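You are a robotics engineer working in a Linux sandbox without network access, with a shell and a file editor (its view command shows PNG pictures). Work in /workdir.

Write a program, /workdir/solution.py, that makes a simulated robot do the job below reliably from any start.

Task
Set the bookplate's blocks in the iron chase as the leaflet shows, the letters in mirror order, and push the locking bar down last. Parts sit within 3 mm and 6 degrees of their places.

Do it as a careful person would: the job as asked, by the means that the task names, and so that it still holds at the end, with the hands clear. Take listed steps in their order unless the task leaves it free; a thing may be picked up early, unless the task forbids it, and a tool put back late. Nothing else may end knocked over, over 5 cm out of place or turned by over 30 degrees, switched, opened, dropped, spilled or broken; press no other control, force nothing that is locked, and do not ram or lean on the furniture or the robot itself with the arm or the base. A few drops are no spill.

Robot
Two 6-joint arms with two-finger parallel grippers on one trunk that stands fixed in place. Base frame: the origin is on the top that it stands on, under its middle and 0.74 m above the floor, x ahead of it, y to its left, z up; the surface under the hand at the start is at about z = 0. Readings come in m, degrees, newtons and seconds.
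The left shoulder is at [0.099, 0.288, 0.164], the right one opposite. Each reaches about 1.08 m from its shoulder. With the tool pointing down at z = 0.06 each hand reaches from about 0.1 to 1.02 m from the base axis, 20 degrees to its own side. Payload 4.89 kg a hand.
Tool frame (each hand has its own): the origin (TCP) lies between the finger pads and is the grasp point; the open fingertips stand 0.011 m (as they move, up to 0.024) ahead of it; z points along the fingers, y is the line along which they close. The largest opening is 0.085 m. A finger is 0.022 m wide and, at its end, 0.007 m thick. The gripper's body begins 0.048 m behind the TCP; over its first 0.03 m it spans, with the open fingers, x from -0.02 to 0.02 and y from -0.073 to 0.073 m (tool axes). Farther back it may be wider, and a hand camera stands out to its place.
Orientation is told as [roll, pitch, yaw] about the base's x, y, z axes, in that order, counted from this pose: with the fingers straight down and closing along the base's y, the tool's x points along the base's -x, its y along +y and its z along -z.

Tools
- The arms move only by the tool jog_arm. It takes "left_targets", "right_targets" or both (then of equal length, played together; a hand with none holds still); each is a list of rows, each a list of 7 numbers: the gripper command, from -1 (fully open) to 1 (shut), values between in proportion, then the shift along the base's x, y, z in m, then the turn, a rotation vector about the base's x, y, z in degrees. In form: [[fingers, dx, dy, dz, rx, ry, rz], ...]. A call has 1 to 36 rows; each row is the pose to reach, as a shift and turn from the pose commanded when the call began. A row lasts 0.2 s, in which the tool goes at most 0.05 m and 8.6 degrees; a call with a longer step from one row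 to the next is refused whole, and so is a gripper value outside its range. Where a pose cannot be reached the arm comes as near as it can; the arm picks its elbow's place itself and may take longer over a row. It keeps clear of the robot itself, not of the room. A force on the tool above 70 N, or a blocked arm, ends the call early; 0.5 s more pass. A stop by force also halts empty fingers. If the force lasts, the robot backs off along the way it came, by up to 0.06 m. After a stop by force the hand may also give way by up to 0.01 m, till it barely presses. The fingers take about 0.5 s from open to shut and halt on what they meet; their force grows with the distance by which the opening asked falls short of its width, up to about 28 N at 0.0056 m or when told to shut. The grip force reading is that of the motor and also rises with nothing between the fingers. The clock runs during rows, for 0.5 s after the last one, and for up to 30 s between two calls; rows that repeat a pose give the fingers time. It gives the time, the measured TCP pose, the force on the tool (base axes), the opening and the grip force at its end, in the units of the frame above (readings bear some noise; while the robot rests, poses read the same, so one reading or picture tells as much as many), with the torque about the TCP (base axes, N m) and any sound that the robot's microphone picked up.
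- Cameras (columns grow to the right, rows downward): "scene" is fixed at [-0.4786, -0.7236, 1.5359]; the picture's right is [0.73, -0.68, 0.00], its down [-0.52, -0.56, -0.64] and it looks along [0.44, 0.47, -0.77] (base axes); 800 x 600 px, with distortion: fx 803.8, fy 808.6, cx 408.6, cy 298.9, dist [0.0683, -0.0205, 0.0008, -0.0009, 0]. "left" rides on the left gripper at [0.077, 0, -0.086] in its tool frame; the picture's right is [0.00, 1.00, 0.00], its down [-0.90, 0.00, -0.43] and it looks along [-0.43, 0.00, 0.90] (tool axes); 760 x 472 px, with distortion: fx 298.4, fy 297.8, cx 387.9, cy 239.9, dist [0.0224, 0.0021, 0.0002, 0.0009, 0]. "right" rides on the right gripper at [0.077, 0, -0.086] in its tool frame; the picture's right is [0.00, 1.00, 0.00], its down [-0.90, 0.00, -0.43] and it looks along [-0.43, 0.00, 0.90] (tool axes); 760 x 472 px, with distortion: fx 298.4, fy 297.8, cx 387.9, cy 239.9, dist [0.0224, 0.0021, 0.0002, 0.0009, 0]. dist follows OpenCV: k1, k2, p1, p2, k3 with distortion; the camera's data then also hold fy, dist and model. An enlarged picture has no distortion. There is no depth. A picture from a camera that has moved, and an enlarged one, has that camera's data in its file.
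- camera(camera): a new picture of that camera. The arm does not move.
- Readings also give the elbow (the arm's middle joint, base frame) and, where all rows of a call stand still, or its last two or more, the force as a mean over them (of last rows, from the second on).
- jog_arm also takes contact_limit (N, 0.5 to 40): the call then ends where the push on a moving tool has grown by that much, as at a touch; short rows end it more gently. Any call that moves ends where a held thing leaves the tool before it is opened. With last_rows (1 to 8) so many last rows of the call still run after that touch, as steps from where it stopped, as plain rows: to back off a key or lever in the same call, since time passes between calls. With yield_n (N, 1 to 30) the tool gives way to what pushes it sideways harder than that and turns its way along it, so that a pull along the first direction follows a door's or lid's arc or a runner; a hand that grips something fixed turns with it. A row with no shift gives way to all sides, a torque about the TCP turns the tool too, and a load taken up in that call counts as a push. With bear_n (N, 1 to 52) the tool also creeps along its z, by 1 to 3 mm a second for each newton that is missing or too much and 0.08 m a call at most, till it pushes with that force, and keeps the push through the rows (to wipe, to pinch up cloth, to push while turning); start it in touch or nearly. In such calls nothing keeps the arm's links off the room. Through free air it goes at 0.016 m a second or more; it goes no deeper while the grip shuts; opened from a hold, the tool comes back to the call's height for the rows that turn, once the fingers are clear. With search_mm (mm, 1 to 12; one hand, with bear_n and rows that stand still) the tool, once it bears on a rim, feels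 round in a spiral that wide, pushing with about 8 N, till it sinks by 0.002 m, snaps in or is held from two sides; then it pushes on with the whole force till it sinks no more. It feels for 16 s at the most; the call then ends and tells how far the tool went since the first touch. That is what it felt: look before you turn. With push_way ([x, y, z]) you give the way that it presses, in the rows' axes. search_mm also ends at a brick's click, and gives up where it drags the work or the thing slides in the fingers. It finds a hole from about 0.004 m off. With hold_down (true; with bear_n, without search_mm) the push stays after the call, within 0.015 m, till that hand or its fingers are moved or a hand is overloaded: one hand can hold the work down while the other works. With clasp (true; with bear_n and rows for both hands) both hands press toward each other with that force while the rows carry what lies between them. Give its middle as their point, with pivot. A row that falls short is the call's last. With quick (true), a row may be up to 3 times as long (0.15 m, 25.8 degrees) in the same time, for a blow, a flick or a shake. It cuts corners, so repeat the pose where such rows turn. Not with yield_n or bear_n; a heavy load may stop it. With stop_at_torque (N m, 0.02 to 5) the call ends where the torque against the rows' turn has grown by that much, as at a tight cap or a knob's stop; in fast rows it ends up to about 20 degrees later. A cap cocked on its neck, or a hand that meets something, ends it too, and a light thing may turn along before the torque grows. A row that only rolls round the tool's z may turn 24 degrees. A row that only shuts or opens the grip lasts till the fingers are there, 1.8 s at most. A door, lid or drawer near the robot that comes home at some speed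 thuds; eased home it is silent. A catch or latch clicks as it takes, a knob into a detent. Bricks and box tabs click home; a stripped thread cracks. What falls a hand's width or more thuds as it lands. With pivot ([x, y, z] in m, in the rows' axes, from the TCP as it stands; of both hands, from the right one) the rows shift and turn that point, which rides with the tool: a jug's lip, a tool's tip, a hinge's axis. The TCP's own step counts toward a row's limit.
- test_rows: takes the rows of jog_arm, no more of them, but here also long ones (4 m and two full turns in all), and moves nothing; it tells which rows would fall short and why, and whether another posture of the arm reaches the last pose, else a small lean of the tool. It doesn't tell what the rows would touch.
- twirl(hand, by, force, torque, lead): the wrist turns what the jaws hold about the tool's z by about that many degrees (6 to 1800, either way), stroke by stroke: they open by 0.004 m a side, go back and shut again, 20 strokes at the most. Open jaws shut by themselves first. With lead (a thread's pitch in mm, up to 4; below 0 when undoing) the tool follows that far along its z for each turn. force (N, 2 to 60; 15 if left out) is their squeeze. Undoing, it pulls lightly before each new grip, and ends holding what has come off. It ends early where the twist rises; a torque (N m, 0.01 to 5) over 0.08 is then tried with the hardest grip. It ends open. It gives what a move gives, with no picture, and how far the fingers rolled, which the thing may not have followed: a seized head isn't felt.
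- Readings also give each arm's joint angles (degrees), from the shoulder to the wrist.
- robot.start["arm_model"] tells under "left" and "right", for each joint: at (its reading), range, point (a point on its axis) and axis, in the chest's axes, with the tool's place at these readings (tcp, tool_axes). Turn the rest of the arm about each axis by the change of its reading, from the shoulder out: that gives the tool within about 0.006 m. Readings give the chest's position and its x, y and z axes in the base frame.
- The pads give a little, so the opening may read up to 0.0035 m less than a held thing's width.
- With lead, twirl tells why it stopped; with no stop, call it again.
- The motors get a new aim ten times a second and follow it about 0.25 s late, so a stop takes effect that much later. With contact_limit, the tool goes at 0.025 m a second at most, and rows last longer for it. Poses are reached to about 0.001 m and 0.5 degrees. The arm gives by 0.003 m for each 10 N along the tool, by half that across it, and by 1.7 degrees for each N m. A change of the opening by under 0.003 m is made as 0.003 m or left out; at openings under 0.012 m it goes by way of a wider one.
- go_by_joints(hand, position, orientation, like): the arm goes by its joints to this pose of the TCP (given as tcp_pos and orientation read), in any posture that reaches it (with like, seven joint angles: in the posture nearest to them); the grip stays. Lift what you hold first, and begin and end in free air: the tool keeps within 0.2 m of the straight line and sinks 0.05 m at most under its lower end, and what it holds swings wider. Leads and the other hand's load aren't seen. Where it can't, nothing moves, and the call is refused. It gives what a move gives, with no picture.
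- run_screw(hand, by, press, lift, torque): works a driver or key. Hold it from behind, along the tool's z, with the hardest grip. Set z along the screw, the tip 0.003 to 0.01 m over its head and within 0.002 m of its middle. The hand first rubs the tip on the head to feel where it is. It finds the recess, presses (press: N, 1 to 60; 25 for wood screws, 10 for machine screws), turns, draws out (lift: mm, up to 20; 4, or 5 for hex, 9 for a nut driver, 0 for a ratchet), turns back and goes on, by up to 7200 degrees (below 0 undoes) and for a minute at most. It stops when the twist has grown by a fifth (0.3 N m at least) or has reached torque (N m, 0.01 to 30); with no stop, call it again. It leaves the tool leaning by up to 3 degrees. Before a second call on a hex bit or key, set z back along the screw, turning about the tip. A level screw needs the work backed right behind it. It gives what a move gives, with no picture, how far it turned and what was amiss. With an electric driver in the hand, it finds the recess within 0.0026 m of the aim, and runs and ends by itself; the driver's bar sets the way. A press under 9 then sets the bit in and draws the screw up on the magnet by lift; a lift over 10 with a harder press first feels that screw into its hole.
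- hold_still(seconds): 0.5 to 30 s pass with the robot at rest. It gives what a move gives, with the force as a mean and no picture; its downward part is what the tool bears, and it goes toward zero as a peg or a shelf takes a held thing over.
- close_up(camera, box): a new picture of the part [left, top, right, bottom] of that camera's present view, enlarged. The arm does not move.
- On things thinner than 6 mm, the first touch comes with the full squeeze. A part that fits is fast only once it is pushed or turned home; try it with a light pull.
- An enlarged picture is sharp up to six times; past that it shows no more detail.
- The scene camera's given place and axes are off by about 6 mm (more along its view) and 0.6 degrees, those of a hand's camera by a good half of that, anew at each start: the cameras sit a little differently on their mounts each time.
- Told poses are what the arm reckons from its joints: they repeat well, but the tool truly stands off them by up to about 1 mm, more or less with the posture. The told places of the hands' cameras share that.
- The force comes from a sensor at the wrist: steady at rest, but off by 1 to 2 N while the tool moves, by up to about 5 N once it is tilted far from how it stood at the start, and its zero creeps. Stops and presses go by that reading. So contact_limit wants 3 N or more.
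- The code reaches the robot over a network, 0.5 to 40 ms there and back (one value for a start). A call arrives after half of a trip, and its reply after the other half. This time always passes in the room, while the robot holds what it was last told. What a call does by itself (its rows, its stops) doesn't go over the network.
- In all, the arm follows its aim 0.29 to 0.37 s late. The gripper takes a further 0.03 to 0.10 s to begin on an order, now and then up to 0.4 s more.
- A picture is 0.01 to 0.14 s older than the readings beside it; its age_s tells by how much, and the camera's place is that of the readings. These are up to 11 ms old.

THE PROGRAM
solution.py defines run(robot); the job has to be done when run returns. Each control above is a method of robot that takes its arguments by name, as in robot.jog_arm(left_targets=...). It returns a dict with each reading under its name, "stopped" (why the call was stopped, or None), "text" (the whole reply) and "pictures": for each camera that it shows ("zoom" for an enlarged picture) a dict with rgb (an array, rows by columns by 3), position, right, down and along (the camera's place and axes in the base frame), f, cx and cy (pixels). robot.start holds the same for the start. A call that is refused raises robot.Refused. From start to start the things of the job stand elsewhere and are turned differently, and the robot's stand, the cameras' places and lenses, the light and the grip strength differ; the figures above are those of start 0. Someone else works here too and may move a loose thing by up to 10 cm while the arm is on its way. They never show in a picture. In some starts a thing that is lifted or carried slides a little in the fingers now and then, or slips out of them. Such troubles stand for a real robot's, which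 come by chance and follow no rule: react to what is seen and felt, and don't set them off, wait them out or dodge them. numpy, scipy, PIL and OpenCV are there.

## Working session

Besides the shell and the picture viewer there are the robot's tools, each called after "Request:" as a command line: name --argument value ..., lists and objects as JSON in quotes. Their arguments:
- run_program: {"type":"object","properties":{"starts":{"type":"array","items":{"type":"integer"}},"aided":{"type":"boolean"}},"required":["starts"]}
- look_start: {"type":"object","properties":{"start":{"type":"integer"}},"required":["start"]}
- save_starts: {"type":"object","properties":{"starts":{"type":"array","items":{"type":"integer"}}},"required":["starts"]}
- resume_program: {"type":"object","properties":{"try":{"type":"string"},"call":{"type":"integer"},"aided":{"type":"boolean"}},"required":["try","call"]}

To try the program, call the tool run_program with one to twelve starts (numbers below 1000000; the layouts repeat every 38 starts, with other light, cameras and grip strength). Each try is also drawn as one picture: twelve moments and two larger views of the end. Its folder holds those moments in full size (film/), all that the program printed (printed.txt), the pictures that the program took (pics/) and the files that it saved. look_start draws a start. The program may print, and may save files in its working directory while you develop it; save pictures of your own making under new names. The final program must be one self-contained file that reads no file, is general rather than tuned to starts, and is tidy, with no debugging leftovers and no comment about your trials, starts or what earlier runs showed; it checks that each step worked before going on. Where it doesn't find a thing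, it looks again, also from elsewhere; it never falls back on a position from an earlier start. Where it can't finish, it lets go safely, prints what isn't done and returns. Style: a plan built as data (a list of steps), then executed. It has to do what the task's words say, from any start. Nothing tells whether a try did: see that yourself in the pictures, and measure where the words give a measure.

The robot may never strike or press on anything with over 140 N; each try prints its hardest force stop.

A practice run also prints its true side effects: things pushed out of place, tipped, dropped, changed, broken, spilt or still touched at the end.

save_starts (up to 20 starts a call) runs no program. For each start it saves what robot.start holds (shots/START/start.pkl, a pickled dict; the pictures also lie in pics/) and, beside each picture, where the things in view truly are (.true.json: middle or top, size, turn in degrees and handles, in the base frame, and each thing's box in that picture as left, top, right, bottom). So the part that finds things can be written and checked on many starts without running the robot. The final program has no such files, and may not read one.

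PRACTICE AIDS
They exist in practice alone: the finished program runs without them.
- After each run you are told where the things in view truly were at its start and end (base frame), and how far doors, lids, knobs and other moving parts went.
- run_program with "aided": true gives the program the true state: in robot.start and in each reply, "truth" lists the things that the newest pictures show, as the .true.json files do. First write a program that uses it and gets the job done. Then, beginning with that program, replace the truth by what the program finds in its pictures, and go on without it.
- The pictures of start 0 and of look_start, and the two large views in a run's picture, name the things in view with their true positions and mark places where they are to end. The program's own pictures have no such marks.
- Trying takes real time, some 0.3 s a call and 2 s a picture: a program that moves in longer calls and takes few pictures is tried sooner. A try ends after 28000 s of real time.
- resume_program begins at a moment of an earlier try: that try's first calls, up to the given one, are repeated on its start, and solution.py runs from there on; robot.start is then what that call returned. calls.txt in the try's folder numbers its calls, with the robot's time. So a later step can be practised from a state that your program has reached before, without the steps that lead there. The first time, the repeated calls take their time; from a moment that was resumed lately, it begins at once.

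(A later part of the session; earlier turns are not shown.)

```bash
cd /workdir && cat src/d_fit.py src/e_shapes.py
```

```text
# ----------------------------------------------------------------------------------------------
# Fitting models to the edges in pictures
# ----------------------------------------------------------------------------------------------

WARM = np.array([1.0, 0.0, -1.0])    # wood against felt, board or iron
YELLOW = np.array([0.0, 1.0, -1.0])  # wood against black, red or glinting ink
GREY = np.array([0.8, -1.6, 0.8])    # iron against green felt


@dataclass
class Edges:
    """Points on a model's edges. Its tint falls when one steps off an edge along `out`."""
    points: np.ndarray
    along: np.ndarray
    out: np.ndarray
    tint: np.ndarray

    @staticmethod
    def between(starts, ends, outs, tint, spacing, margin=0.0):
        """Evenly spaced points on straight edges."""
        starts, ends = np.reshape(starts, (-1, 3)), np.reshape(ends, (-1, 3))
        lengths = np.linalg.norm(ends - starts, axis=1)
        counts = np.maximum(1, np.round((lengths - 2 * margin) / spacing)).astype(int)
        which = np.repeat(np.arange(len(counts)), counts)
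        shares = (np.arange(len(which)) - (np.cumsum(counts) - counts)[which] + 0.5) / counts[which]
        along = ((ends - starts) / lengths[:, None])[which]
        run = margin + shares * (lengths[which] - 2 * margin)
        return Edges(starts[which] + along * run[:, None], along,
                     np.reshape(outs, (-1, 3))[which], np.tile(tint, (len(which), 1)))

    def __add__(self, other):
        return Edges(*(np.r_[a, b] for a, b in zip(vars(self).values(), vars(other).values())))

    def __getitem__(self, which):
        return Edges(*(a[which] for a in vars(self).values()))


@dataclass
class Match:
    """Where a model's edge points were found in one view."""
    view: View
    points: np.ndarray
    normals: np.ndarray
    found: np.ndarray
    weights: np.ndarray

    def misses(self, pose):
        return np.sum((self.view.project(pose(self.points)) - self.found) * self.normals, axis=1)


def match_edges(view, shape, pose, reach):
    """Searches the picture across each edge point, up to reach (m) to either side."""
    edges = shape.edges(pose.inv()(view.pose.p))
    edges = edges[view.sees(pose(edges.points), 4)]
    if not len(edges.points):
        return None
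    at = view.project(pose(edges.points))
    along = view.project(pose(edges.points + edges.along * 1e-4)) - at
    along /= np.linalg.norm(along, axis=1, keepdims=True) + 1e-9
    normals = along[:, ::-1] * [1, -1]
    outward = view.project(pose(edges.points + edges.out * 1e-4)) - at
    normals *= np.sign(np.sum(normals * outward, axis=1, keepdims=True))

    scale = view.scale(pose.p)
    pixels = max(2.0, reach * scale)
    step = max(0.5, pixels / 16)
    across = np.arange(-math.ceil(pixels / step) - 4, math.ceil(pixels / step) + 5) * step
    colours = 0
    for slide in np.linspace(-0.4, 0.4, 5) * shape.spacing * scale:
        grid = np.float32((at + along * slide)[:, None] + normals[:, None] * across[:, None])
        colours = colours + cv2.remap(view.rgb, grid, None, cv2.INTER_LINEAR,
                                      borderMode=cv2.BORDER_REPLICATE) / 5
    tint = np.einsum("nmc,nc->nm", colours, edges.tint)
    light = colours.sum(axis=2) + 30
    hue_fall = -ndimage.gaussian_filter1d(tint / light, 1.6, axis=1, order=1, mode="nearest")
    fall = hue_fall if pixels > 3 else -ndimage.gaussian_filter1d(tint, 1.6, axis=1, order=1,
                                                                  mode="nearest")
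    favour = np.exp(-0.5 * (across / pixels) ** 2) * (np.abs(across) <= pixels + step)
    rows, best = np.arange(len(at)), np.clip((fall * favour).argmax(axis=1), 1, len(across) - 2)
    before, peak, after = (fall[rows, best + k] for k in (-1, 0, 1))
    fine = np.clip(0.5 * (after - before) / np.maximum(2 * peak - before - after, 1e-9), -1, 1)
    strength = np.clip((hue_fall[rows, best] - 0.002) / 0.008, 0, 1)
    weights = strength * (peak >= np.maximum(before, after) * 0.97)
    return Match(view, edges.points, normals, at + normals * (across[best] + fine * step)[:, None],
                 weights)


def solve_step(misses, weights, count, prior, tolerance):
    """One robust Gauss-Newton step. misses(step) and prior(step) give residuals."""
    probes = np.eye(count) * 1e-6
    base, held = misses(np.zeros(count)), prior(np.zeros(count))
    slope = np.array([misses(probe) - base for probe in probes]).T / 1e-6
    pull = np.array([prior(probe) - held for probe in probes]).T / 1e-6
    step = np.zeros(count)
    for _ in range(5):
        trust = weights / (1 + ((base + slope @ step) / tolerance) ** 2) ** 2 / tolerance ** 2
        step = -np.linalg.solve(slope.T @ (slope * trust[:, None]) + pull.T @ pull,
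                                slope.T @ (base * trust) + pull.T @ held)
    return step


FREE = (5 * MM, 5 * MM, 5 * MM, 10, 10, 10)
FLAT = (20 * MM, 20 * MM, 0.3 * MM, 0.01, 0.01, 20)


def fit_pose(shape, pose, views, reaches, leeway=FREE):
    """Refines a pose by the edges. Returns it with the share of edge points that agree.

    leeway tells how far it is expected to be off along and about its own axes (m, degrees).
    """
    first, leeway = pose, np.r_[leeway[:3], np.radians(leeway[3:])]
    matches = []
    for reach in reaches:
        matches = [m for m in (match_edges(v, shape, pose, reach) for v in views) if m]
        if not matches:
            return pose, 0.0

        def misses(step):
            moved = pose.nudged(step)
            return np.concatenate([m.misses(moved) for m in matches])

        def prior(step):
            off = first.inv() @ pose.nudged(step)
            return np.r_[off.p, rotvec(off.R)] / leeway

        tolerance = max(1.2, 0.6 * reach * views[0].scale(pose.p))
        weights = np.concatenate([m.weights for m in matches])
        pose = pose.nudged(solve_step(misses, weights, 6, prior, tolerance))
    near = [(np.abs(m.misses(pose)) < max(1.0, 0.4 * MM * m.view.scale(pose.p)))
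            & (m.weights > 0.2) for m in matches]
    return pose, float(np.concatenate(near).mean())


# ----------------------------------------------------------------------------------------------
# Shapes of the parts
# ----------------------------------------------------------------------------------------------

PALE, BROWN, BLACK, RED = 1, 2, 3, 4  # colours of surfaces; 0 is the background

# Reliefs as they look from above, in 0.1 mm about the block's middle. "/" begins a hole.
GLYPHS = {
    "E": "-62,140 -68,122 -70,60 -66,50 -46,44 -44,-14 -48,-58 -60,-32 -76,-32 -80,-36 -74,-136 "
         "-70,-140 76,-140 84,-128 84,-118 76,-108 60,-104 52,-88 52,90 60,104 74,106 82,114 "
         "82,136 76,140 / 6,-18 10,-22 12,-100 4,-106 -26,-104 -40,-92 -48,-78 -48,-60 -40,-64 "
         "-26,-64 -12,-24 -4,-18 / -22,102 6,104 10,100 12,28 8,22 -4,22 -12,28 -18,38 -24,68 "
         "-40,72 -34,90",
    "X": "-94,140 -98,136 -96,110 -90,104 -76,102 -64,88 -40,50 -22,8 -72,-88 -84,-102 -102,-110 "
         "-102,-136 -96,-140 -10,-140 -6,-134 -6,-110 -20,-104 -24,-94 0,-48 8,-42 38,-92 34,-102 "
         "18,-106 14,-128 18,-138 100,-138 106,-130 104,-110 70,-90 24,-6 24,4 70,90 80,102 "
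         "102,110 104,136 94,140 10,140 6,134 4,114 10,106 22,102 22,96 6,64 -6,50 -18,62 -34,94 "
         "-30,102 -20,104 -14,112 -16,138 -22,142",
    "L": "68,144 -4,144 -16,138 -16,110 4,104 12,94 12,-90 -4,-102 -32,-96 -44,-80 -54,-36 -60,-28 "
         "-74,-32 -78,-44 -74,-56 -72,-132 -68,-140 64,-142 74,-136 74,-108 48,-94 48,90 58,106 "
         "70,106 74,110 76,132 74,140",
    "I": "-38,140 -46,134 -46,112 -28,102 -20,88 -18,-66 -22,-96 -26,-102 -46,-110 -48,-130 "
         "-46,-136 -38,-140 38,-140 46,-134 46,-112 28,-102 20,-88 18,66 22,96 26,102 46,110 "
         "48,130 46,136 38,140",
    "B": "-26,140 -58,122 -72,90 -72,48 -56,12 -74,-4 -88,-32 -90,-68 -80,-106 -52,-132 -32,-140 "
         "80,-140 86,-136 88,-112 80,-106 64,-102 56,-92 58,86 60,96 68,104 88,110 88,136 82,140 / "
         "-12,-12 12,-16 14,-22 12,-96 8,-102 -4,-104 -18,-102 -40,-84 -44,-74 -40,-30 -32,-20 / "
         "-8,104 8,104 14,96 10,26 -14,28 -24,36 -30,48 -28,88 -18,100",
    "R": "-24,136 -50,118 -58,106 -64,84 -64,42 -58,24 -42,0 -54,-30 -62,-78 -70,-94 -80,-90 "
         "-88,-92 -96,-102 -98,-112 -86,-130 -68,-140 -54,-142 -42,-136 -24,-104 -18,-54 -10,-28 "
         "4,-20 18,-20 24,-28 24,-92 6,-106 6,-132 14,-136 94,-136 98,-128 96,-106 74,-98 68,-90 "
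         "64,10 66,94 74,104 96,110 96,134 90,140 -4,140 / -6,102 18,104 22,100 24,24 18,20 -6,22 "
         "-18,32 -22,44 -24,80 -18,94",
    "S": "-54,140 -60,128 -56,44 -38,44 -26,88 -16,100 -4,106 12,106 22,98 28,84 28,66 10,42 "
         "-34,16 -58,-14 -68,-44 -68,-70 -60,-98 -46,-124 -22,-138 12,-138 36,-126 44,-128 50,-136 "
         "62,-136 66,-130 66,-38 62,-26 50,-26 44,-30 36,-76 26,-94 12,-104 -8,-106 -26,-90 "
         "-30,-58 -16,-36 34,-8 54,20 64,68 58,104 44,126 24,140 -8,140 -32,130 -42,140",}
HALF_FERN = ("6,-204 6,-176 10,-166 72,-154 104,-142 196,-92 106,-106 56,-126 8,-148 8,-110 60,-98 "
             "128,-76 200,-32 100,-48 8,-90 8,-52 54,-42 104,-26 188,22 104,10 10,-30 10,10 46,16 "
             "104,34 162,72 94,66 10,28 8,66 64,78 92,92 124,118 64,114 10,90 8,122 46,132 76,160 "
             "48,164 14,154 14,194 4,210")
PETAL = "40,96 38,136 32,168 20,188 0,196 -20,188 -32,168 -38,136"


def outlines(text):
    return [np.array([pair.split(",") for pair in loop.split()], float) * 0.1 * MM
            for loop in text.split("/")]


def circle(radius):
    angles = np.linspace(0, 2 * math.pi, 16, endpoint=False)
    return radius * np.c_[np.cos(angles), np.sin(angles)]


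def rectangle(half_x, half_y):
    return np.array([[-1, -1], [1, -1], [1, 1], [-1, 1]]) * [half_x, half_y]


def at_height(points, z):
    return np.c_[points, np.full(len(points), z)]


def fill(canvas, loops, colour):
    cv2.fillPoly(canvas, [np.int32(np.round(loop * 16)) for loop in loops], colour, shift=4)


@dataclass
class Crest:
    """A prism on top of a block, from low to high over its body."""
    loops: list
    low: float
    high: float
    colour: int


class Block:
    """A wooden box with a relief or a knob. Its frame lies in the middle of the box."""

    ROUNDING = 0.6 * MM

    def __init__(self, name, size, colour, crests=(), two_way=False):
        self.name, self.colour, self.crests, self.two_way = name, colour, crests, two_way
        self.half = np.array(size) * MM / 2
        self.corners = self.half * [[i, j, k] for i in (-1, 1) for j in (-1, 1) for k in (-1, 1)]
        self.top = self.half[2] + max([0] + [crest.high for crest in crests])
        self.radius = float(np.linalg.norm([*self.half[:2], self.top]))
        self.spacing = max(1.6 * MM, self.radius / 22)
        self.colours = sorted({colour} | {crest.colour for crest in crests})
        self.rims = [self.rim(crest) for crest in crests if crest.colour != colour]

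    def face(self):
        """Its top alone, which is all that shows of it between its neighbours."""
        return Block(self.name, (*self.half[:2] * 2 / MM, 1.2), self.colour, self.crests)

    def rim(self, crest):
        """Edge points round the foot of an inked relief; `out` leads into the ink."""
        starts = np.concatenate(crest.loops)
        ends = np.concatenate([np.roll(loop, -1, axis=0) for loop in crest.loops])
        outs = (ends - starts)[:, ::-1] * [1, -1]
        outs /= np.linalg.norm(outs, axis=1, keepdims=True)
        for k, probe in enumerate((starts + ends) / 2 + outs * 0.02 * MM):
            around = sum(cv2.pointPolygonTest(np.float32(loop / MM), tuple(probe / MM), False) > 0
                         for loop in crest.loops)
            outs[k] *= 1 if around % 2 else -1
        long = np.linalg.norm(ends - starts, axis=1) > 0.9 * MM
        return Edges.between(at_height(starts[long], self.half[2]), at_height(ends[long], self.half[2]),
                             at_height(outs[long], 0), YELLOW, self.spacing), crest.high

    def paint(self, canvas, project, eye):
        """Paints its colours as seen from eye. project takes its own points to the canvas."""
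        def paint_body():
            fill(canvas, [cv2.convexHull(np.float32(project(self.corners)))[:, 0]], self.colour)

        if eye[2] > self.half[2]:
            paint_body()
        for crest in self.crests:
            ends = np.cumsum([len(loop) for loop in crest.loops])[:-1]
            points = np.concatenate(crest.loops)
            low, high = (project(at_height(points, self.half[2] + z)) for z in (crest.low, crest.high))
            layers = 2 + int(np.linalg.norm(high[0] - low[0]) / 1.5)
            for share in np.linspace(0, 1, min(layers, 12)):
                fill(canvas, np.split(low + share * (high - low), ends), crest.colour)
        if eye[2] <= self.half[2]:
            paint_body()

    def silhouette(self, eye):
        starts, ends, outs = [], [], []
        for k, along in enumerate(np.eye(3)):
            i, j = (k + 1) % 3, (k + 2) % 3
            for a, b in ((-1, -1), (-1, 1), (1, -1), (1, 1)):
                if (a * eye[i] > self.half[i]) != (b * eye[j] > self.half[j]):
                    corner = a * np.eye(3)[i] + b * np.eye(3)[j]
                    middle = corner * (self.half - self.ROUNDING)
                    out = unit(np.cross(along, eye - middle))
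                    out *= np.sign(out @ corner)
                    middle = middle + out * self.ROUNDING
                    starts.append(middle - along * self.half[k])
                    ends.append(middle + along * self.half[k])
                    outs.append(out)
        return Edges.between(starts, ends, outs, WARM, self.spacing, 1 * MM)

    def edges(self, eye):
        """The points where, seen from eye, its wood borders on something else."""
        edges = self.silhouette(eye)
        for rim, high in self.rims if eye[2] > self.top else ():
            hidden = np.sum((eye - rim.points) * rim.out, axis=1) > 0
            edges += Edges(rim.points + np.outer(hidden, Z * high), rim.along, rim.out, rim.tint)
        size = 300
        sight = unit(eye)
        right = unit(np.cross(sight, [0.6, 0.7, 0.1]))
        axes = np.array([right, np.cross(sight, right)]).T * size / (2.4 * self.radius)

        def project(points):
            rays = points - eye
            return rays @ axes * (np.linalg.norm(eye) / -(rays @ sight))[:, None] + size / 2

        canvas = np.zeros((size, size), np.uint8)
        self.paint(canvas, project, eye)
        at = project(edges.points)
        across = (project(edges.points + edges.along * MM) - at)[:, ::-1] * [1, -1]
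        across *= np.sign(np.sum(across * (project(edges.points + edges.out * MM) - at), axis=1))[:, None]
        across *= max(2.2, 0.7 * MM * size / (2.4 * self.radius)) / (np.linalg.norm(across, axis=1, keepdims=True) + 1e-9)
        inside, outside = (canvas[tuple(np.int32(np.clip(np.round(p), 0, size - 1)).T[::-1])]
                           for p in (at - across, at + across))
        return edges[(inside == self.colour) & (outside != self.colour)]


def inked(name, size, loops, ink, two_way=False):
    return Block(name, (*size, 20), PALE, [Crest(loops, 0, 3 * MM, ink)], two_way)


def make_blocks():
    widths = {"E": 19.05, "X": 23.7, "L": 17.65, "I": 12.1, "B": 20.45, "R": 22.0, "S": 16.1}
    blocks = [inked(name, (width, 34), outlines(GLYPHS[name]), BLACK, two_way=name == "I")
              for name, width in widths.items()]
    half = outlines(HALF_FERN)[0]
    fern = [np.r_[half, half[::-1] * [-1, 1]], rectangle(26.7 * MM, 23.7 * MM),
            rectangle(25.4 * MM, 22.3 * MM)]
    petals = np.concatenate([outlines(PETAL)[0] @ turn(Z, 45 * k)[:2, :2].T for k in range(8)])
    knob = [Crest([circle(5 * MM)], 0, 13 * MM, PALE), Crest([circle(8 * MM)], 13 * MM, 26 * MM, PALE)]
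    blocks += [inked("fern", (58, 52), fern, BLACK),
               inked("flower", (49.3, 52), [petals, circle(3.1 * MM)], RED, two_way=True),
               Block("space", (13.7, 34, 20), BROWN, two_way=True),
               Block("strip", (157, 14, 14), BROWN, two_way=True),
               Block("bar", (157, 20, 14), PALE, knob, two_way=True)]
    return {block.name: block for block in blocks}


BLOCKS = make_blocks()
```

```bash
cd /workdir && cat src/f_find.py src/g_room.py
```

```text
# ----------------------------------------------------------------------------------------------
# Recognising parts
# ----------------------------------------------------------------------------------------------

def tones(rgb):
    """Brightness, two hues, and how much like wood and like felt each pixel looks."""
    red, green, blue = np.moveaxis(cv2.GaussianBlur(rgb, (0, 0), 1.0), 2, 0)
    light = red + green + blue + 30
    warm, yellow = (red - blue) / light, (green - blue) / light
    wood = ramp(warm * (1 + 2 * ramp(light, 550, 750)), 0.07, 0.14)
    return light, warm, yellow, wood, ramp(yellow - 0.55 * warm, 0.02, 0.05)


def colour_evidence(rgb):
    """How well each pixel fits PALE, BROWN, BLACK and RED, from -1 to 1."""
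    light, warm, yellow, wood, felt = tones(rgb)
    ruddy = ramp(0.46 * warm - yellow, 0.05, 0.08)
    brown = ramp(0.46 * warm - yellow, -0.005, 0.015)
    return np.dstack([wood * (2 - 1.2 * brown - 0.8 * ruddy) - 1,
                      wood * (0.9 + 1.1 * brown - 2 * ruddy) - 1,
                      (1 + ramp(light, 300, 200)) * (1 - np.maximum(wood, felt)) - 1,
                      2 * wood * ruddy - 1]).astype(np.float32)


@dataclass(eq=False)
class Part:
    """A block at a place. score is the area (mm²) of the pictures that it explains."""
    block: Block
    pose: Pose
    score: float = 0.0
    fit: float = 0.0    # the share of its edges that was found
    likeness: float = 0.0  # how well its colours agree, up to 1
    flat: bool = False
    snags: int = 0      # how often no grip was found for it

    @property
    def corners(self):
        return self.pose(self.block.corners)

    @property
    def upright(self):
        return self.pose.tilt < 40

    @property
    def up(self):
        """Which of its own directions points up."""
        k = np.abs(self.pose.R[2]).argmax()
        return np.eye(3)[k] * np.sign(self.pose.R[2, k])

    def same_reading(self, other):
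        """Whether both tell the same block, turned the same way."""
        turns = [0, 180] if self.block.two_way else [0]
        return self.block is other.block and any(
            (self.pose @ Pose(R=turn(Z, t))).degrees_to(other.pose) < 25 for t in turns)


class Patch:
    """The colour evidence of a view round a point, at a chosen pitch."""

    def __init__(self, view, centre, reach, pitch, known=()):
        zoom = 1 / (pitch * view.scale(centre))
        self.eye, self.area, half = view.pose.p, (pitch / MM) ** 2, round(reach / pitch)
        warp = np.c_[np.eye(2) * zoom, half - view.project(centre) * zoom]
        lens = np.array([[view.f, 0, view.centre[0]], [0, view.f, view.centre[1]], [0, 0, 1]])
        inverse = view.pose.inv()
        self.matrix = np.r_[warp, [Z]] @ lens @ np.c_[inverse.R, inverse.p]
        smooth = cv2.blur(view.evidence, (2 * int(0.5 / zoom) + 1,) * 2)
        grid = np.stack(np.meshgrid(*[np.linspace(0, 2 * half, 24)] * 2), -1)
        rays = np.dstack([((grid - warp[:, 2]) / zoom - view.centre) / view.f, np.ones((24, 24))])
        seen = view.sees(view.pose(rays * inverse(centre)[2]))
        self.seen = cv2.resize(np.float32(seen), (2 * half + 1,) * 2) > 0.6
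        self.evidence = cv2.warpAffine(smooth, warp, self.seen.shape) * self.seen[..., None]
        for part in known:
            if view.frames(part.pose.p, -300):
                taken = self.painted(part.block, part.pose) > 0
                self.evidence[taken] = np.minimum(self.evidence[taken], 0)

    def project(self, points, pose=Pose()):
        at = points @ (self.matrix[:, :3] @ pose.R).T + self.matrix @ np.r_[pose.p, 1]
        return at[..., :2] / at[..., 2:]

    def painted(self, block, pose):
        canvas = np.zeros(self.evidence.shape[:2], np.uint8)
        block.paint(canvas, lambda points: self.project(points, pose), pose.inv()(self.eye))
        return canvas

    def score(self, block, pose):
        canvas = self.painted(block, pose)
        return self.area * sum(self.evidence[:, :, c - 1][canvas == c].sum() for c in block.colours)

    def likeness(self, block, pose):
        painted = self.painted(block, pose) > 0
        return self.score(block, pose) / self.area / max(1, 0.3 * painted.sum(), painted[self.seen].sum())

    def scores(self, block, poses, shifts):
        """A table of scores for several poses, each moved by several shifts in whole pixels."""
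        margin = np.abs(shifts).max()
        canvases = np.array([self.painted(block, pose)[margin:-margin, margin:-margin] for pose in poses])
        total = 0
        for c in block.colours:
            windows = np.lib.stride_tricks.sliding_window_view(self.evidence[:, :, c - 1], canvases.shape[1:])
            used = np.any(canvases == c, axis=0)
            windows = windows[shifts[:, 1] + margin, shifts[:, 0] + margin][:, used]
            total = total + np.float32(canvases[:, used] == c) @ windows.T
        return self.area * total


def restings(block):
    """The ways a block may lie: its axes, the height of its middle, and its period in yaw."""
    ups = [Z, X, Y] + ([] if block.two_way else [-X, -Y]) + ([-Z] if block.crests else [])
    for up in ups:
        height = block.top if up[2] < 0 else np.abs(up) @ block.half
        if height < 2.9 * block.half[up == 0].min() and not (block.name == "strip" and up[1]):
            axes = turn(X, 90 - 90 * up[2]) if up[2] else turn(np.cross(up, Z), 90)
            yield axes, height, 180 if not block.crests or block.two_way and up[2] else 360
    if block.rims:
        for axis in [X, Y] + ([] if block.two_way else [-X, -Y]):
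            yield turn(axis, min(20, 0.55 / block.radius)), block.half[2], 360


def guesses(block, views, spot, play, known):
    """The best placements of a block near a spot, from a coarse search."""
    pitch = min(2.2 * MM, block.radius / 19)
    middle = np.array([spot[0], spot[1], 0.014])
    patches = [Patch(view, middle, 1.1 * block.radius + 1.3 * play + 8 * MM, pitch, known)
               for view in views]
    steps = np.arange(-play, play + 1e-6, pitch)
    offsets = np.array([(x, y, z) for x in steps for y in steps for z in (0, 4 * MM, 8 * MM)])
    rings = [[Pose([spot[0], spot[1], height], turn(Z, yaw) @ axes)
              for yaw in np.linspace(0, period, round(period * block.radius / 0.32), endpoint=False)]
             for axes, height, period in restings(block)]
    table = np.mean([patch.scores(block, sum(rings, []), np.int32(np.round(
        patch.project(middle + offsets) - patch.project(middle)))) for patch in patches], axis=0)
    found = []
    for ring, rows in zip(rings, np.split(table, np.cumsum([len(ring) for ring in rings]))):
        best = rows.max(axis=1)
        for k in np.flatnonzero((best >= np.roll(best, 1)) & (best >= np.roll(best, -1))):
            found.append((Part(block, ring[k].shifted(offsets[rows[k].argmax()]), best[k]), patches))
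    return found


def climb(part, patches):
    """Shifts and tilts a part about its top for as long as its score grows."""
    def score(pose):
        return np.mean([patch.score(part.block, pose) for patch in patches])

    pose, best = part.pose, score(part.pose)
    for shift in (1.5 * MM, 0.8 * MM):
        for _ in range(4):
            before = best
            for axis in np.r_[np.eye(3), -np.eye(3)]:
                top = Z * (pose(part.block.corners)[:, 2].max() - pose.p[2])
                spin = turn(axis, math.degrees(shift / part.block.radius) * (1 if axis[2] else 2))
                for moved in (pose.shifted(axis * shift), Pose(pose.p + top - spin @ top, spin @ pose.R)):
                    value = score(moved)
                    if value > best:
                        pose, best = moved, value
            if best == before:
                break
    return Part(part.block, pose, best)


def fitted(block, pose, views, known=(), leeway=FREE):
    """Fits a block to the edges, and scores it finely."""
    pose, fit = fit_pose(block, pose, views, np.array([1.5, 1, 0.7, 0.5, 0.4]) * MM, leeway)
    patches = [Patch(view, pose.p, 1.1 * block.radius, block.radius / 100, known) for view in views]
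    score = np.mean([patch.score(block, pose) for patch in patches])
    likeness = np.mean([patch.likeness(block, pose) for patch in patches])
    sunk = max(0.0, -pose(block.corners)[:, 2].min() - 2 * MM)
    return Part(block, pose, score * (1 + 0.25 * fit) * (1 - 20 * sunk), fit, likeness)


def levelled(part, grounds):
    """The nearest pose in which the part lies flat, at one of the heights of the ground."""
    axis = np.abs(part.pose.R[2]).argmax()
    up, half = part.pose.R[:, axis] * np.sign(part.pose.R[2, axis]), part.block.half[axis]
    top = part.pose.p + up * half
    ground = min(grounds, key=lambda height: abs(top[2] - 2 * half - height))
    return Pose([*top[:2], ground + half], turning(up, Z) @ part.pose.R)


def sharpen(part, views, known, grounds):
    """The part fitted to the edges: flat, unless a tilt explains the pictures clearly better."""
    free = fitted(part.block, part.pose, views, known)
    pose = levelled(free, grounds)
    vertical = np.abs(pose.R[2]) > 0.5
    leeway = np.r_[np.where(vertical, 0.3 * MM, 10 * MM), np.where(vertical, 10, 0.01)]
    flat = fitted(part.block, pose, views, known, leeway)
    flat.flat = True
    return flat if flat.score > free.score * (0.88 if part.block.colour == BROWN else 0.95) else free


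def distinct(parts, count):
    """The best few of (part, ...) entries, without repeats of one reading."""
    kept = []
    for entry in sorted(parts, key=lambda entry: -entry[0].score):
        if len(kept) < count and not any(entry[0].same_reading(other[0]) for other in kept):
            kept.append(entry)
    return kept


def recognise(views, spot, blocks, play, known, grounds):
    """The readings of what lies near a spot, the best first."""
    found = [g for block in blocks for g in guesses(block, views, spot, play, known)]
    found = (distinct([g for g in found if g[0].upright], 8)
             + distinct([g for g in found if not g[0].upright], 5))
    climbed = distinct([(climb(*guess),) for guess in found], 6)
    return sorted((sharpen(part, views, known, grounds) for part, in climbed), key=lambda part: -part.score)


# ----------------------------------------------------------------------------------------------
# The table and what stands on it
# ----------------------------------------------------------------------------------------------

@dataclass
class Solid:
    """A box that the hand has to keep clear of."""
    pose: Pose
    half: np.ndarray

    @staticmethod
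    def spanning(pose, *ranges):
        ranges = np.array(ranges, float)
        return Solid(pose @ Pose(ranges.mean(axis=1)), (ranges[:, 1] - ranges[:, 0]) / 2)

    @property
    def corners(self):
        return self.pose(self.half * [[i, j, k] for i in (-1, 1) for j in (-1, 1) for k in (-1, 1)])

    def distance(self, points):
        beyond = np.abs(self.pose.inv()(points)) - self.half
        return np.linalg.norm(np.maximum(beyond, 0), axis=-1) + np.minimum(beyond.max(axis=-1), 0)

    def covers(self, points):
        return np.all(np.abs(self.pose.inv()(points))[..., :2] < self.half[:2], axis=-1)


def solids_of(part):
    x, y, z = part.block.half
    solids = [Solid(part.pose, part.block.half)]
    for crest in part.block.crests:
        points = np.concatenate(crest.loops)
        solids.append(Solid.spanning(part.pose, *zip(points.min(axis=0), points.max(axis=0)),
                                     (z + crest.low, z + crest.high)))
    return solids


class Chase:
    """The iron chase. Its x runs to the right and its y to the head, with the label at the foot."""

    OUTER = np.array([95.0, 76.6]) * MM
    INNER = np.array([79.0, 60.5]) * MM
    FLOOR, RIM = 6 * MM, 17 * MM
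    CHAMFER = np.array([1.1, 2.4]) * MM
    LABEL = at_height(rectangle(22, 5.15) + [0, -68.65], 17.3) * MM
    spacing = 4 * MM

    @classmethod
    def edges(cls, eye):
        """The label's outline, and the outer rims that stand out against the felt."""
        edges = Edges.between(cls.LABEL, np.roll(cls.LABEL, -1, axis=0), [-Y, X, Y, -X], WARM,
                              cls.spacing, 1 * MM)
        for out in (X, -X, Y, -Y):
            half = np.abs(out[:2]) @ cls.OUTER
            if eye @ out < half - 2 * MM:
                away, up = max([(half - cls.CHAMFER[0], cls.RIM), (half, cls.RIM - cls.CHAMFER[1])],
                               key=lambda rim: (rim[0] - eye @ out) / (eye[2] - rim[1]))
                middle, along = out * away + Z * up, np.cross(Z, out) * 0.073
                edges += Edges.between(middle - along, middle + along, out, GREY, cls.spacing)
        return edges

    @classmethod
    def label(cls, pose):
        return Solid.spanning(pose, (-0.025, 0.025), (-0.076, -0.061), (cls.RIM, cls.RIM))

    @classmethod
    def solids(cls, pose):
        """The floor, then the four walls."""
        (x, y), (i, j), up = cls.OUTER, cls.INNER, (-0.02, cls.RIM)
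        return [Solid.spanning(pose, *ranges) for ranges in (
            ((-x, x), (-y, y), (-0.02, cls.FLOOR)), ((-x, -i), (-y, y), up), ((i, x), (-y, y), up),
            ((-x, x), (-y, -j), up), ((-x, x), (j, y), up))]


def calibrate(arm, chase, views):
    """Finds the chase and the error of the camera's mount together. Returns the chase's pose."""
    for reach in np.array([8, 6, 4, 3, 2, 1, 1]) * MM:
        matches = [m for m in (match_edges(view, Chase, chase, reach) for view in views) if m]
        before = arm.mount_error

        def misses(step):
            arm.mount_error, moved = before.nudged(step[6:]), chase.nudged(step[:6])
            return np.concatenate([m.misses(moved) for m in matches])

        def prior(step):
            moved, error = chase.nudged(step[:6]), before.nudged(step[6:])
            return np.r_[moved.p[2] / 0.0005, moved.R[2, :2] / 0.001, error.p / 0.005,
                         rotvec(error.R) / 0.01]

        step = solve_step(misses, np.concatenate([m.weights for m in matches]), 12, prior,
                          max(1.0, 0.6 * reach * views[0].scale(chase.p)))
        arm.mount_error, chase = before.nudged(step[6:]), chase.nudged(step[:6])
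    return chase


class Chart:
    """The table from above, laid together from wide views."""

    PITCH = 2.5 * MM
    LOW = np.array([-0.02, -0.62])
    CELLS = np.stack(np.meshgrid(np.arange(280), np.arange(496)), -1) * PITCH + LOW
    FELT, IRON, WOOD, CLOTH, INK = range(5)

    def __init__(self, views):
        self.views = views

    @functools.lru_cache(maxsize=8)
    def laid(self, view, height):
        """The layers of one view, from 0 to 1, and the cells that it shows."""
        light, warm, _, wood, felt = tones(view.rgb)
        cloth = ramp(warm, -0.09, -0.14)
        iron = 1 - np.max([felt, wood, cloth], axis=0)
        layers = [felt, iron, wood, cloth, iron * ramp(light, 270, 210)]
        points = np.dstack([self.CELLS, np.full(self.CELLS.shape[:2], height)])
        seen = view.sees(points, 1)
        at = np.float32(view.project(points))
        laid = np.dstack([cv2.remap(cv2.blur(layer, (3, 3)), at, None, cv2.INTER_LINEAR)
                          for layer in np.float32(layers)])
        return laid * seen[..., None], seen

    @functools.lru_cache(maxsize=4)
    def merged(self, height):
        """The mean of the views, from -1 to 1; 0 where nothing was seen."""
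        laid, seen = map(sum, zip(*(self.laid(view, height) for view in self.views)))
        return np.float32((2 * laid - seen[..., None]) / np.maximum(seen, 1)[..., None])

    def cells(self, points):
        return (np.asarray(points)[..., :2] - self.LOW) / self.PITCH

    def locate(self, areas, yaws, height, allowed):
        """The best place for a pattern of (layer, weight, outline) areas, and how well it fits."""
        layers = self.merged(height)
        half = int(max(np.linalg.norm(outline, axis=1).max() for *_, outline in areas) / self.PITCH) + 1
        layers = np.pad(layers, ((half, half), (half, half), (0, 0)))
        best = (-1.0, None)
        for yaw in yaws:
            pattern = np.zeros((4, 2 * half + 1, 2 * half + 1), np.float32)
            for layer, weight, outline in areas:
                fill(pattern[layer], [outline @ turn(Z, yaw)[:2, :2].T / self.PITCH + half], weight)
            scores = sum(cv2.matchTemplate(layers[:, :, k], pattern[k], cv2.TM_CCORR)
                         for k in {layer for layer, *_ in areas}) / np.abs(pattern).sum()
            cell = np.unravel_index(np.where(allowed, scores, -1).argmax(), allowed.shape)
            if scores[cell] > best[0]:
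                best = (scores[cell], Pose([*self.CELLS[cell], 0], turn(Z, yaw)))
        return best

    def chase(self):
        areas = [(self.FELT, 1.5, rectangle(*Chase.OUTER + 8 * MM)), (self.FELT, -1, rectangle(*Chase.OUTER)),
                 (self.FELT, 0, rectangle(*Chase.INNER)), (self.IRON, 1, rectangle(*Chase.OUTER)),
                 (self.IRON, 0, rectangle(*Chase.INNER)), (self.IRON, 0, Chase.LABEL[:, :2]),
                 (self.WOOD, 8, Chase.LABEL[:, :2])]
        anywhere = np.ones(self.CELLS.shape[:2], bool)
        yaw = self.locate(areas, range(0, 360, 6), Chase.RIM, anywhere)[1].yaw
        return self.locate(areas, yaw + np.arange(-4, 5), Chase.RIM, anywhere)

    def board(self, half, allowed):
        areas = [(self.FELT, 2, rectangle(*half + 8 * MM)), (self.FELT, -1, rectangle(*half)),
                 (self.WOOD, 3, rectangle(*half)), (self.WOOD, 0, rectangle(*half - 4 * MM)),
                 (self.FELT, -0.2, rectangle(*half - 15 * MM))]
        score, pose = self.locate(areas, np.arange(-12, 12.1, 1.5), BOARD_HEIGHT, allowed)
        return score, Solid.spanning(pose, (-half[0], half[0]), (-half[1], half[1]), (-0.02, BOARD_HEIGHT))

    def leaflet(self):
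        """The sloping front of the leaflet, which stands at the far side of the work."""
        areas = [(self.FELT, 1, rectangle(0.02, 0.25)), (self.FELT, -1, rectangle(0.01, 0.21) + [0.01, 0])]
        score, pose = self.locate(areas, np.arange(-20, 20.1, 2), 0.0, self.CELLS[..., 0] > 0.38)
        slope = pose @ Pose(R=turn(Y, -63))
        return score, Solid.spanning(slope, (0, 0.3), (-0.215, 0.215), (-0.2, 0))

    def cloths(self):
        mask = np.uint8(self.merged(0.025)[:, :, self.CLOTH] > 0)
        mask = cv2.morphologyEx(mask, cv2.MORPH_CLOSE, disc(7))
        solids = []
        for outline in cv2.findContours(mask, cv2.RETR_EXTERNAL, cv2.CHAIN_APPROX_SIMPLE)[0]:
            if cv2.contourArea(outline) * self.PITCH ** 2 > 0.003:
                middle, size, yaw = cv2.minAreaRect(outline)
                pose = Pose([*np.array(middle) * self.PITCH + self.LOW, 0], turn(Z, yaw))
                solids.append(Solid(pose, np.r_[np.array(size) * self.PITCH / 2, 0.06]))
        return solids

    def blobs(self, explained, boards):
        """Middle, radius and area of each patch of wood that no solid or board's rim explains."""
        height, wood = 0.016, np.zeros(self.CELLS.shape[:2], np.uint8)
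        rims = np.zeros_like(wood)
        for board in boards:
            cv2.polylines(rims, [cv2.convexHull(np.int32(np.round(self.cells(board.corners))))], True, 1, 9)
        for view in self.views:
            laid, eye = self.laid(view, height)[0], view.pose.p
            mask = np.uint8(laid[:, :, self.WOOD] > 0.4)
            mask = cv2.dilate(mask, disc(1)) & (laid[:, :, self.WOOD] + laid[:, :, self.INK] > 0.5)
            for solid in explained:
                rays = solid.corners - eye
                shade = self.cells(eye + rays * (height - eye[2]) / np.minimum(rays[:, 2:], -0.05))
                hull = np.int32(np.round(cv2.convexHull(np.float32(shade))))
                cv2.fillPoly(mask, [hull], 0)
                cv2.polylines(mask, [hull], True, 0, 2)
            mask = cv2.morphologyEx(mask, cv2.MORPH_CLOSE, disc(2))
            thick, thicker = (cv2.morphologyEx(mask, cv2.MORPH_OPEN, np.ones((n, n), np.uint8)) for n in (3, 5))
            wood |= np.where(rims, thicker, thick)
        blobs = []
        for outline in cv2.findContours(wood, cv2.RETR_EXTERNAL, cv2.CHAIN_APPROX_NONE)[0]:
            middle, radius = cv2.minEnclosingCircle(outline)
            area = cv2.contourArea(outline) * self.PITCH ** 2
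            spot = np.r_[np.array(middle) * self.PITCH + self.LOW, height]
            if area > 120 * MM ** 2 and radius * self.PITCH < 0.13 and WORK_AREA.covers(spot):
                blobs.append((spot, radius * self.PITCH, area))
        return sorted(blobs, key=lambda blob: -blob[2])


def disc(radius):
    return cv2.getStructuringElement(cv2.MORPH_ELLIPSE, (2 * radius + 1,) * 2)


WORK_AREA = Solid.spanning(Pose(), (-0.02, 0.6), (-0.56, 0.56), (0, 0.03))
WINDOW = Solid.spanning(Pose(), (0.68, 2), (-2, 2), (0, 2))
BOARD_HEIGHT = 8 * MM
BOARDS = {1: np.array([0.12, 0.10]), -1: np.array([0.13, 0.10])}  # half sizes, left and right
```

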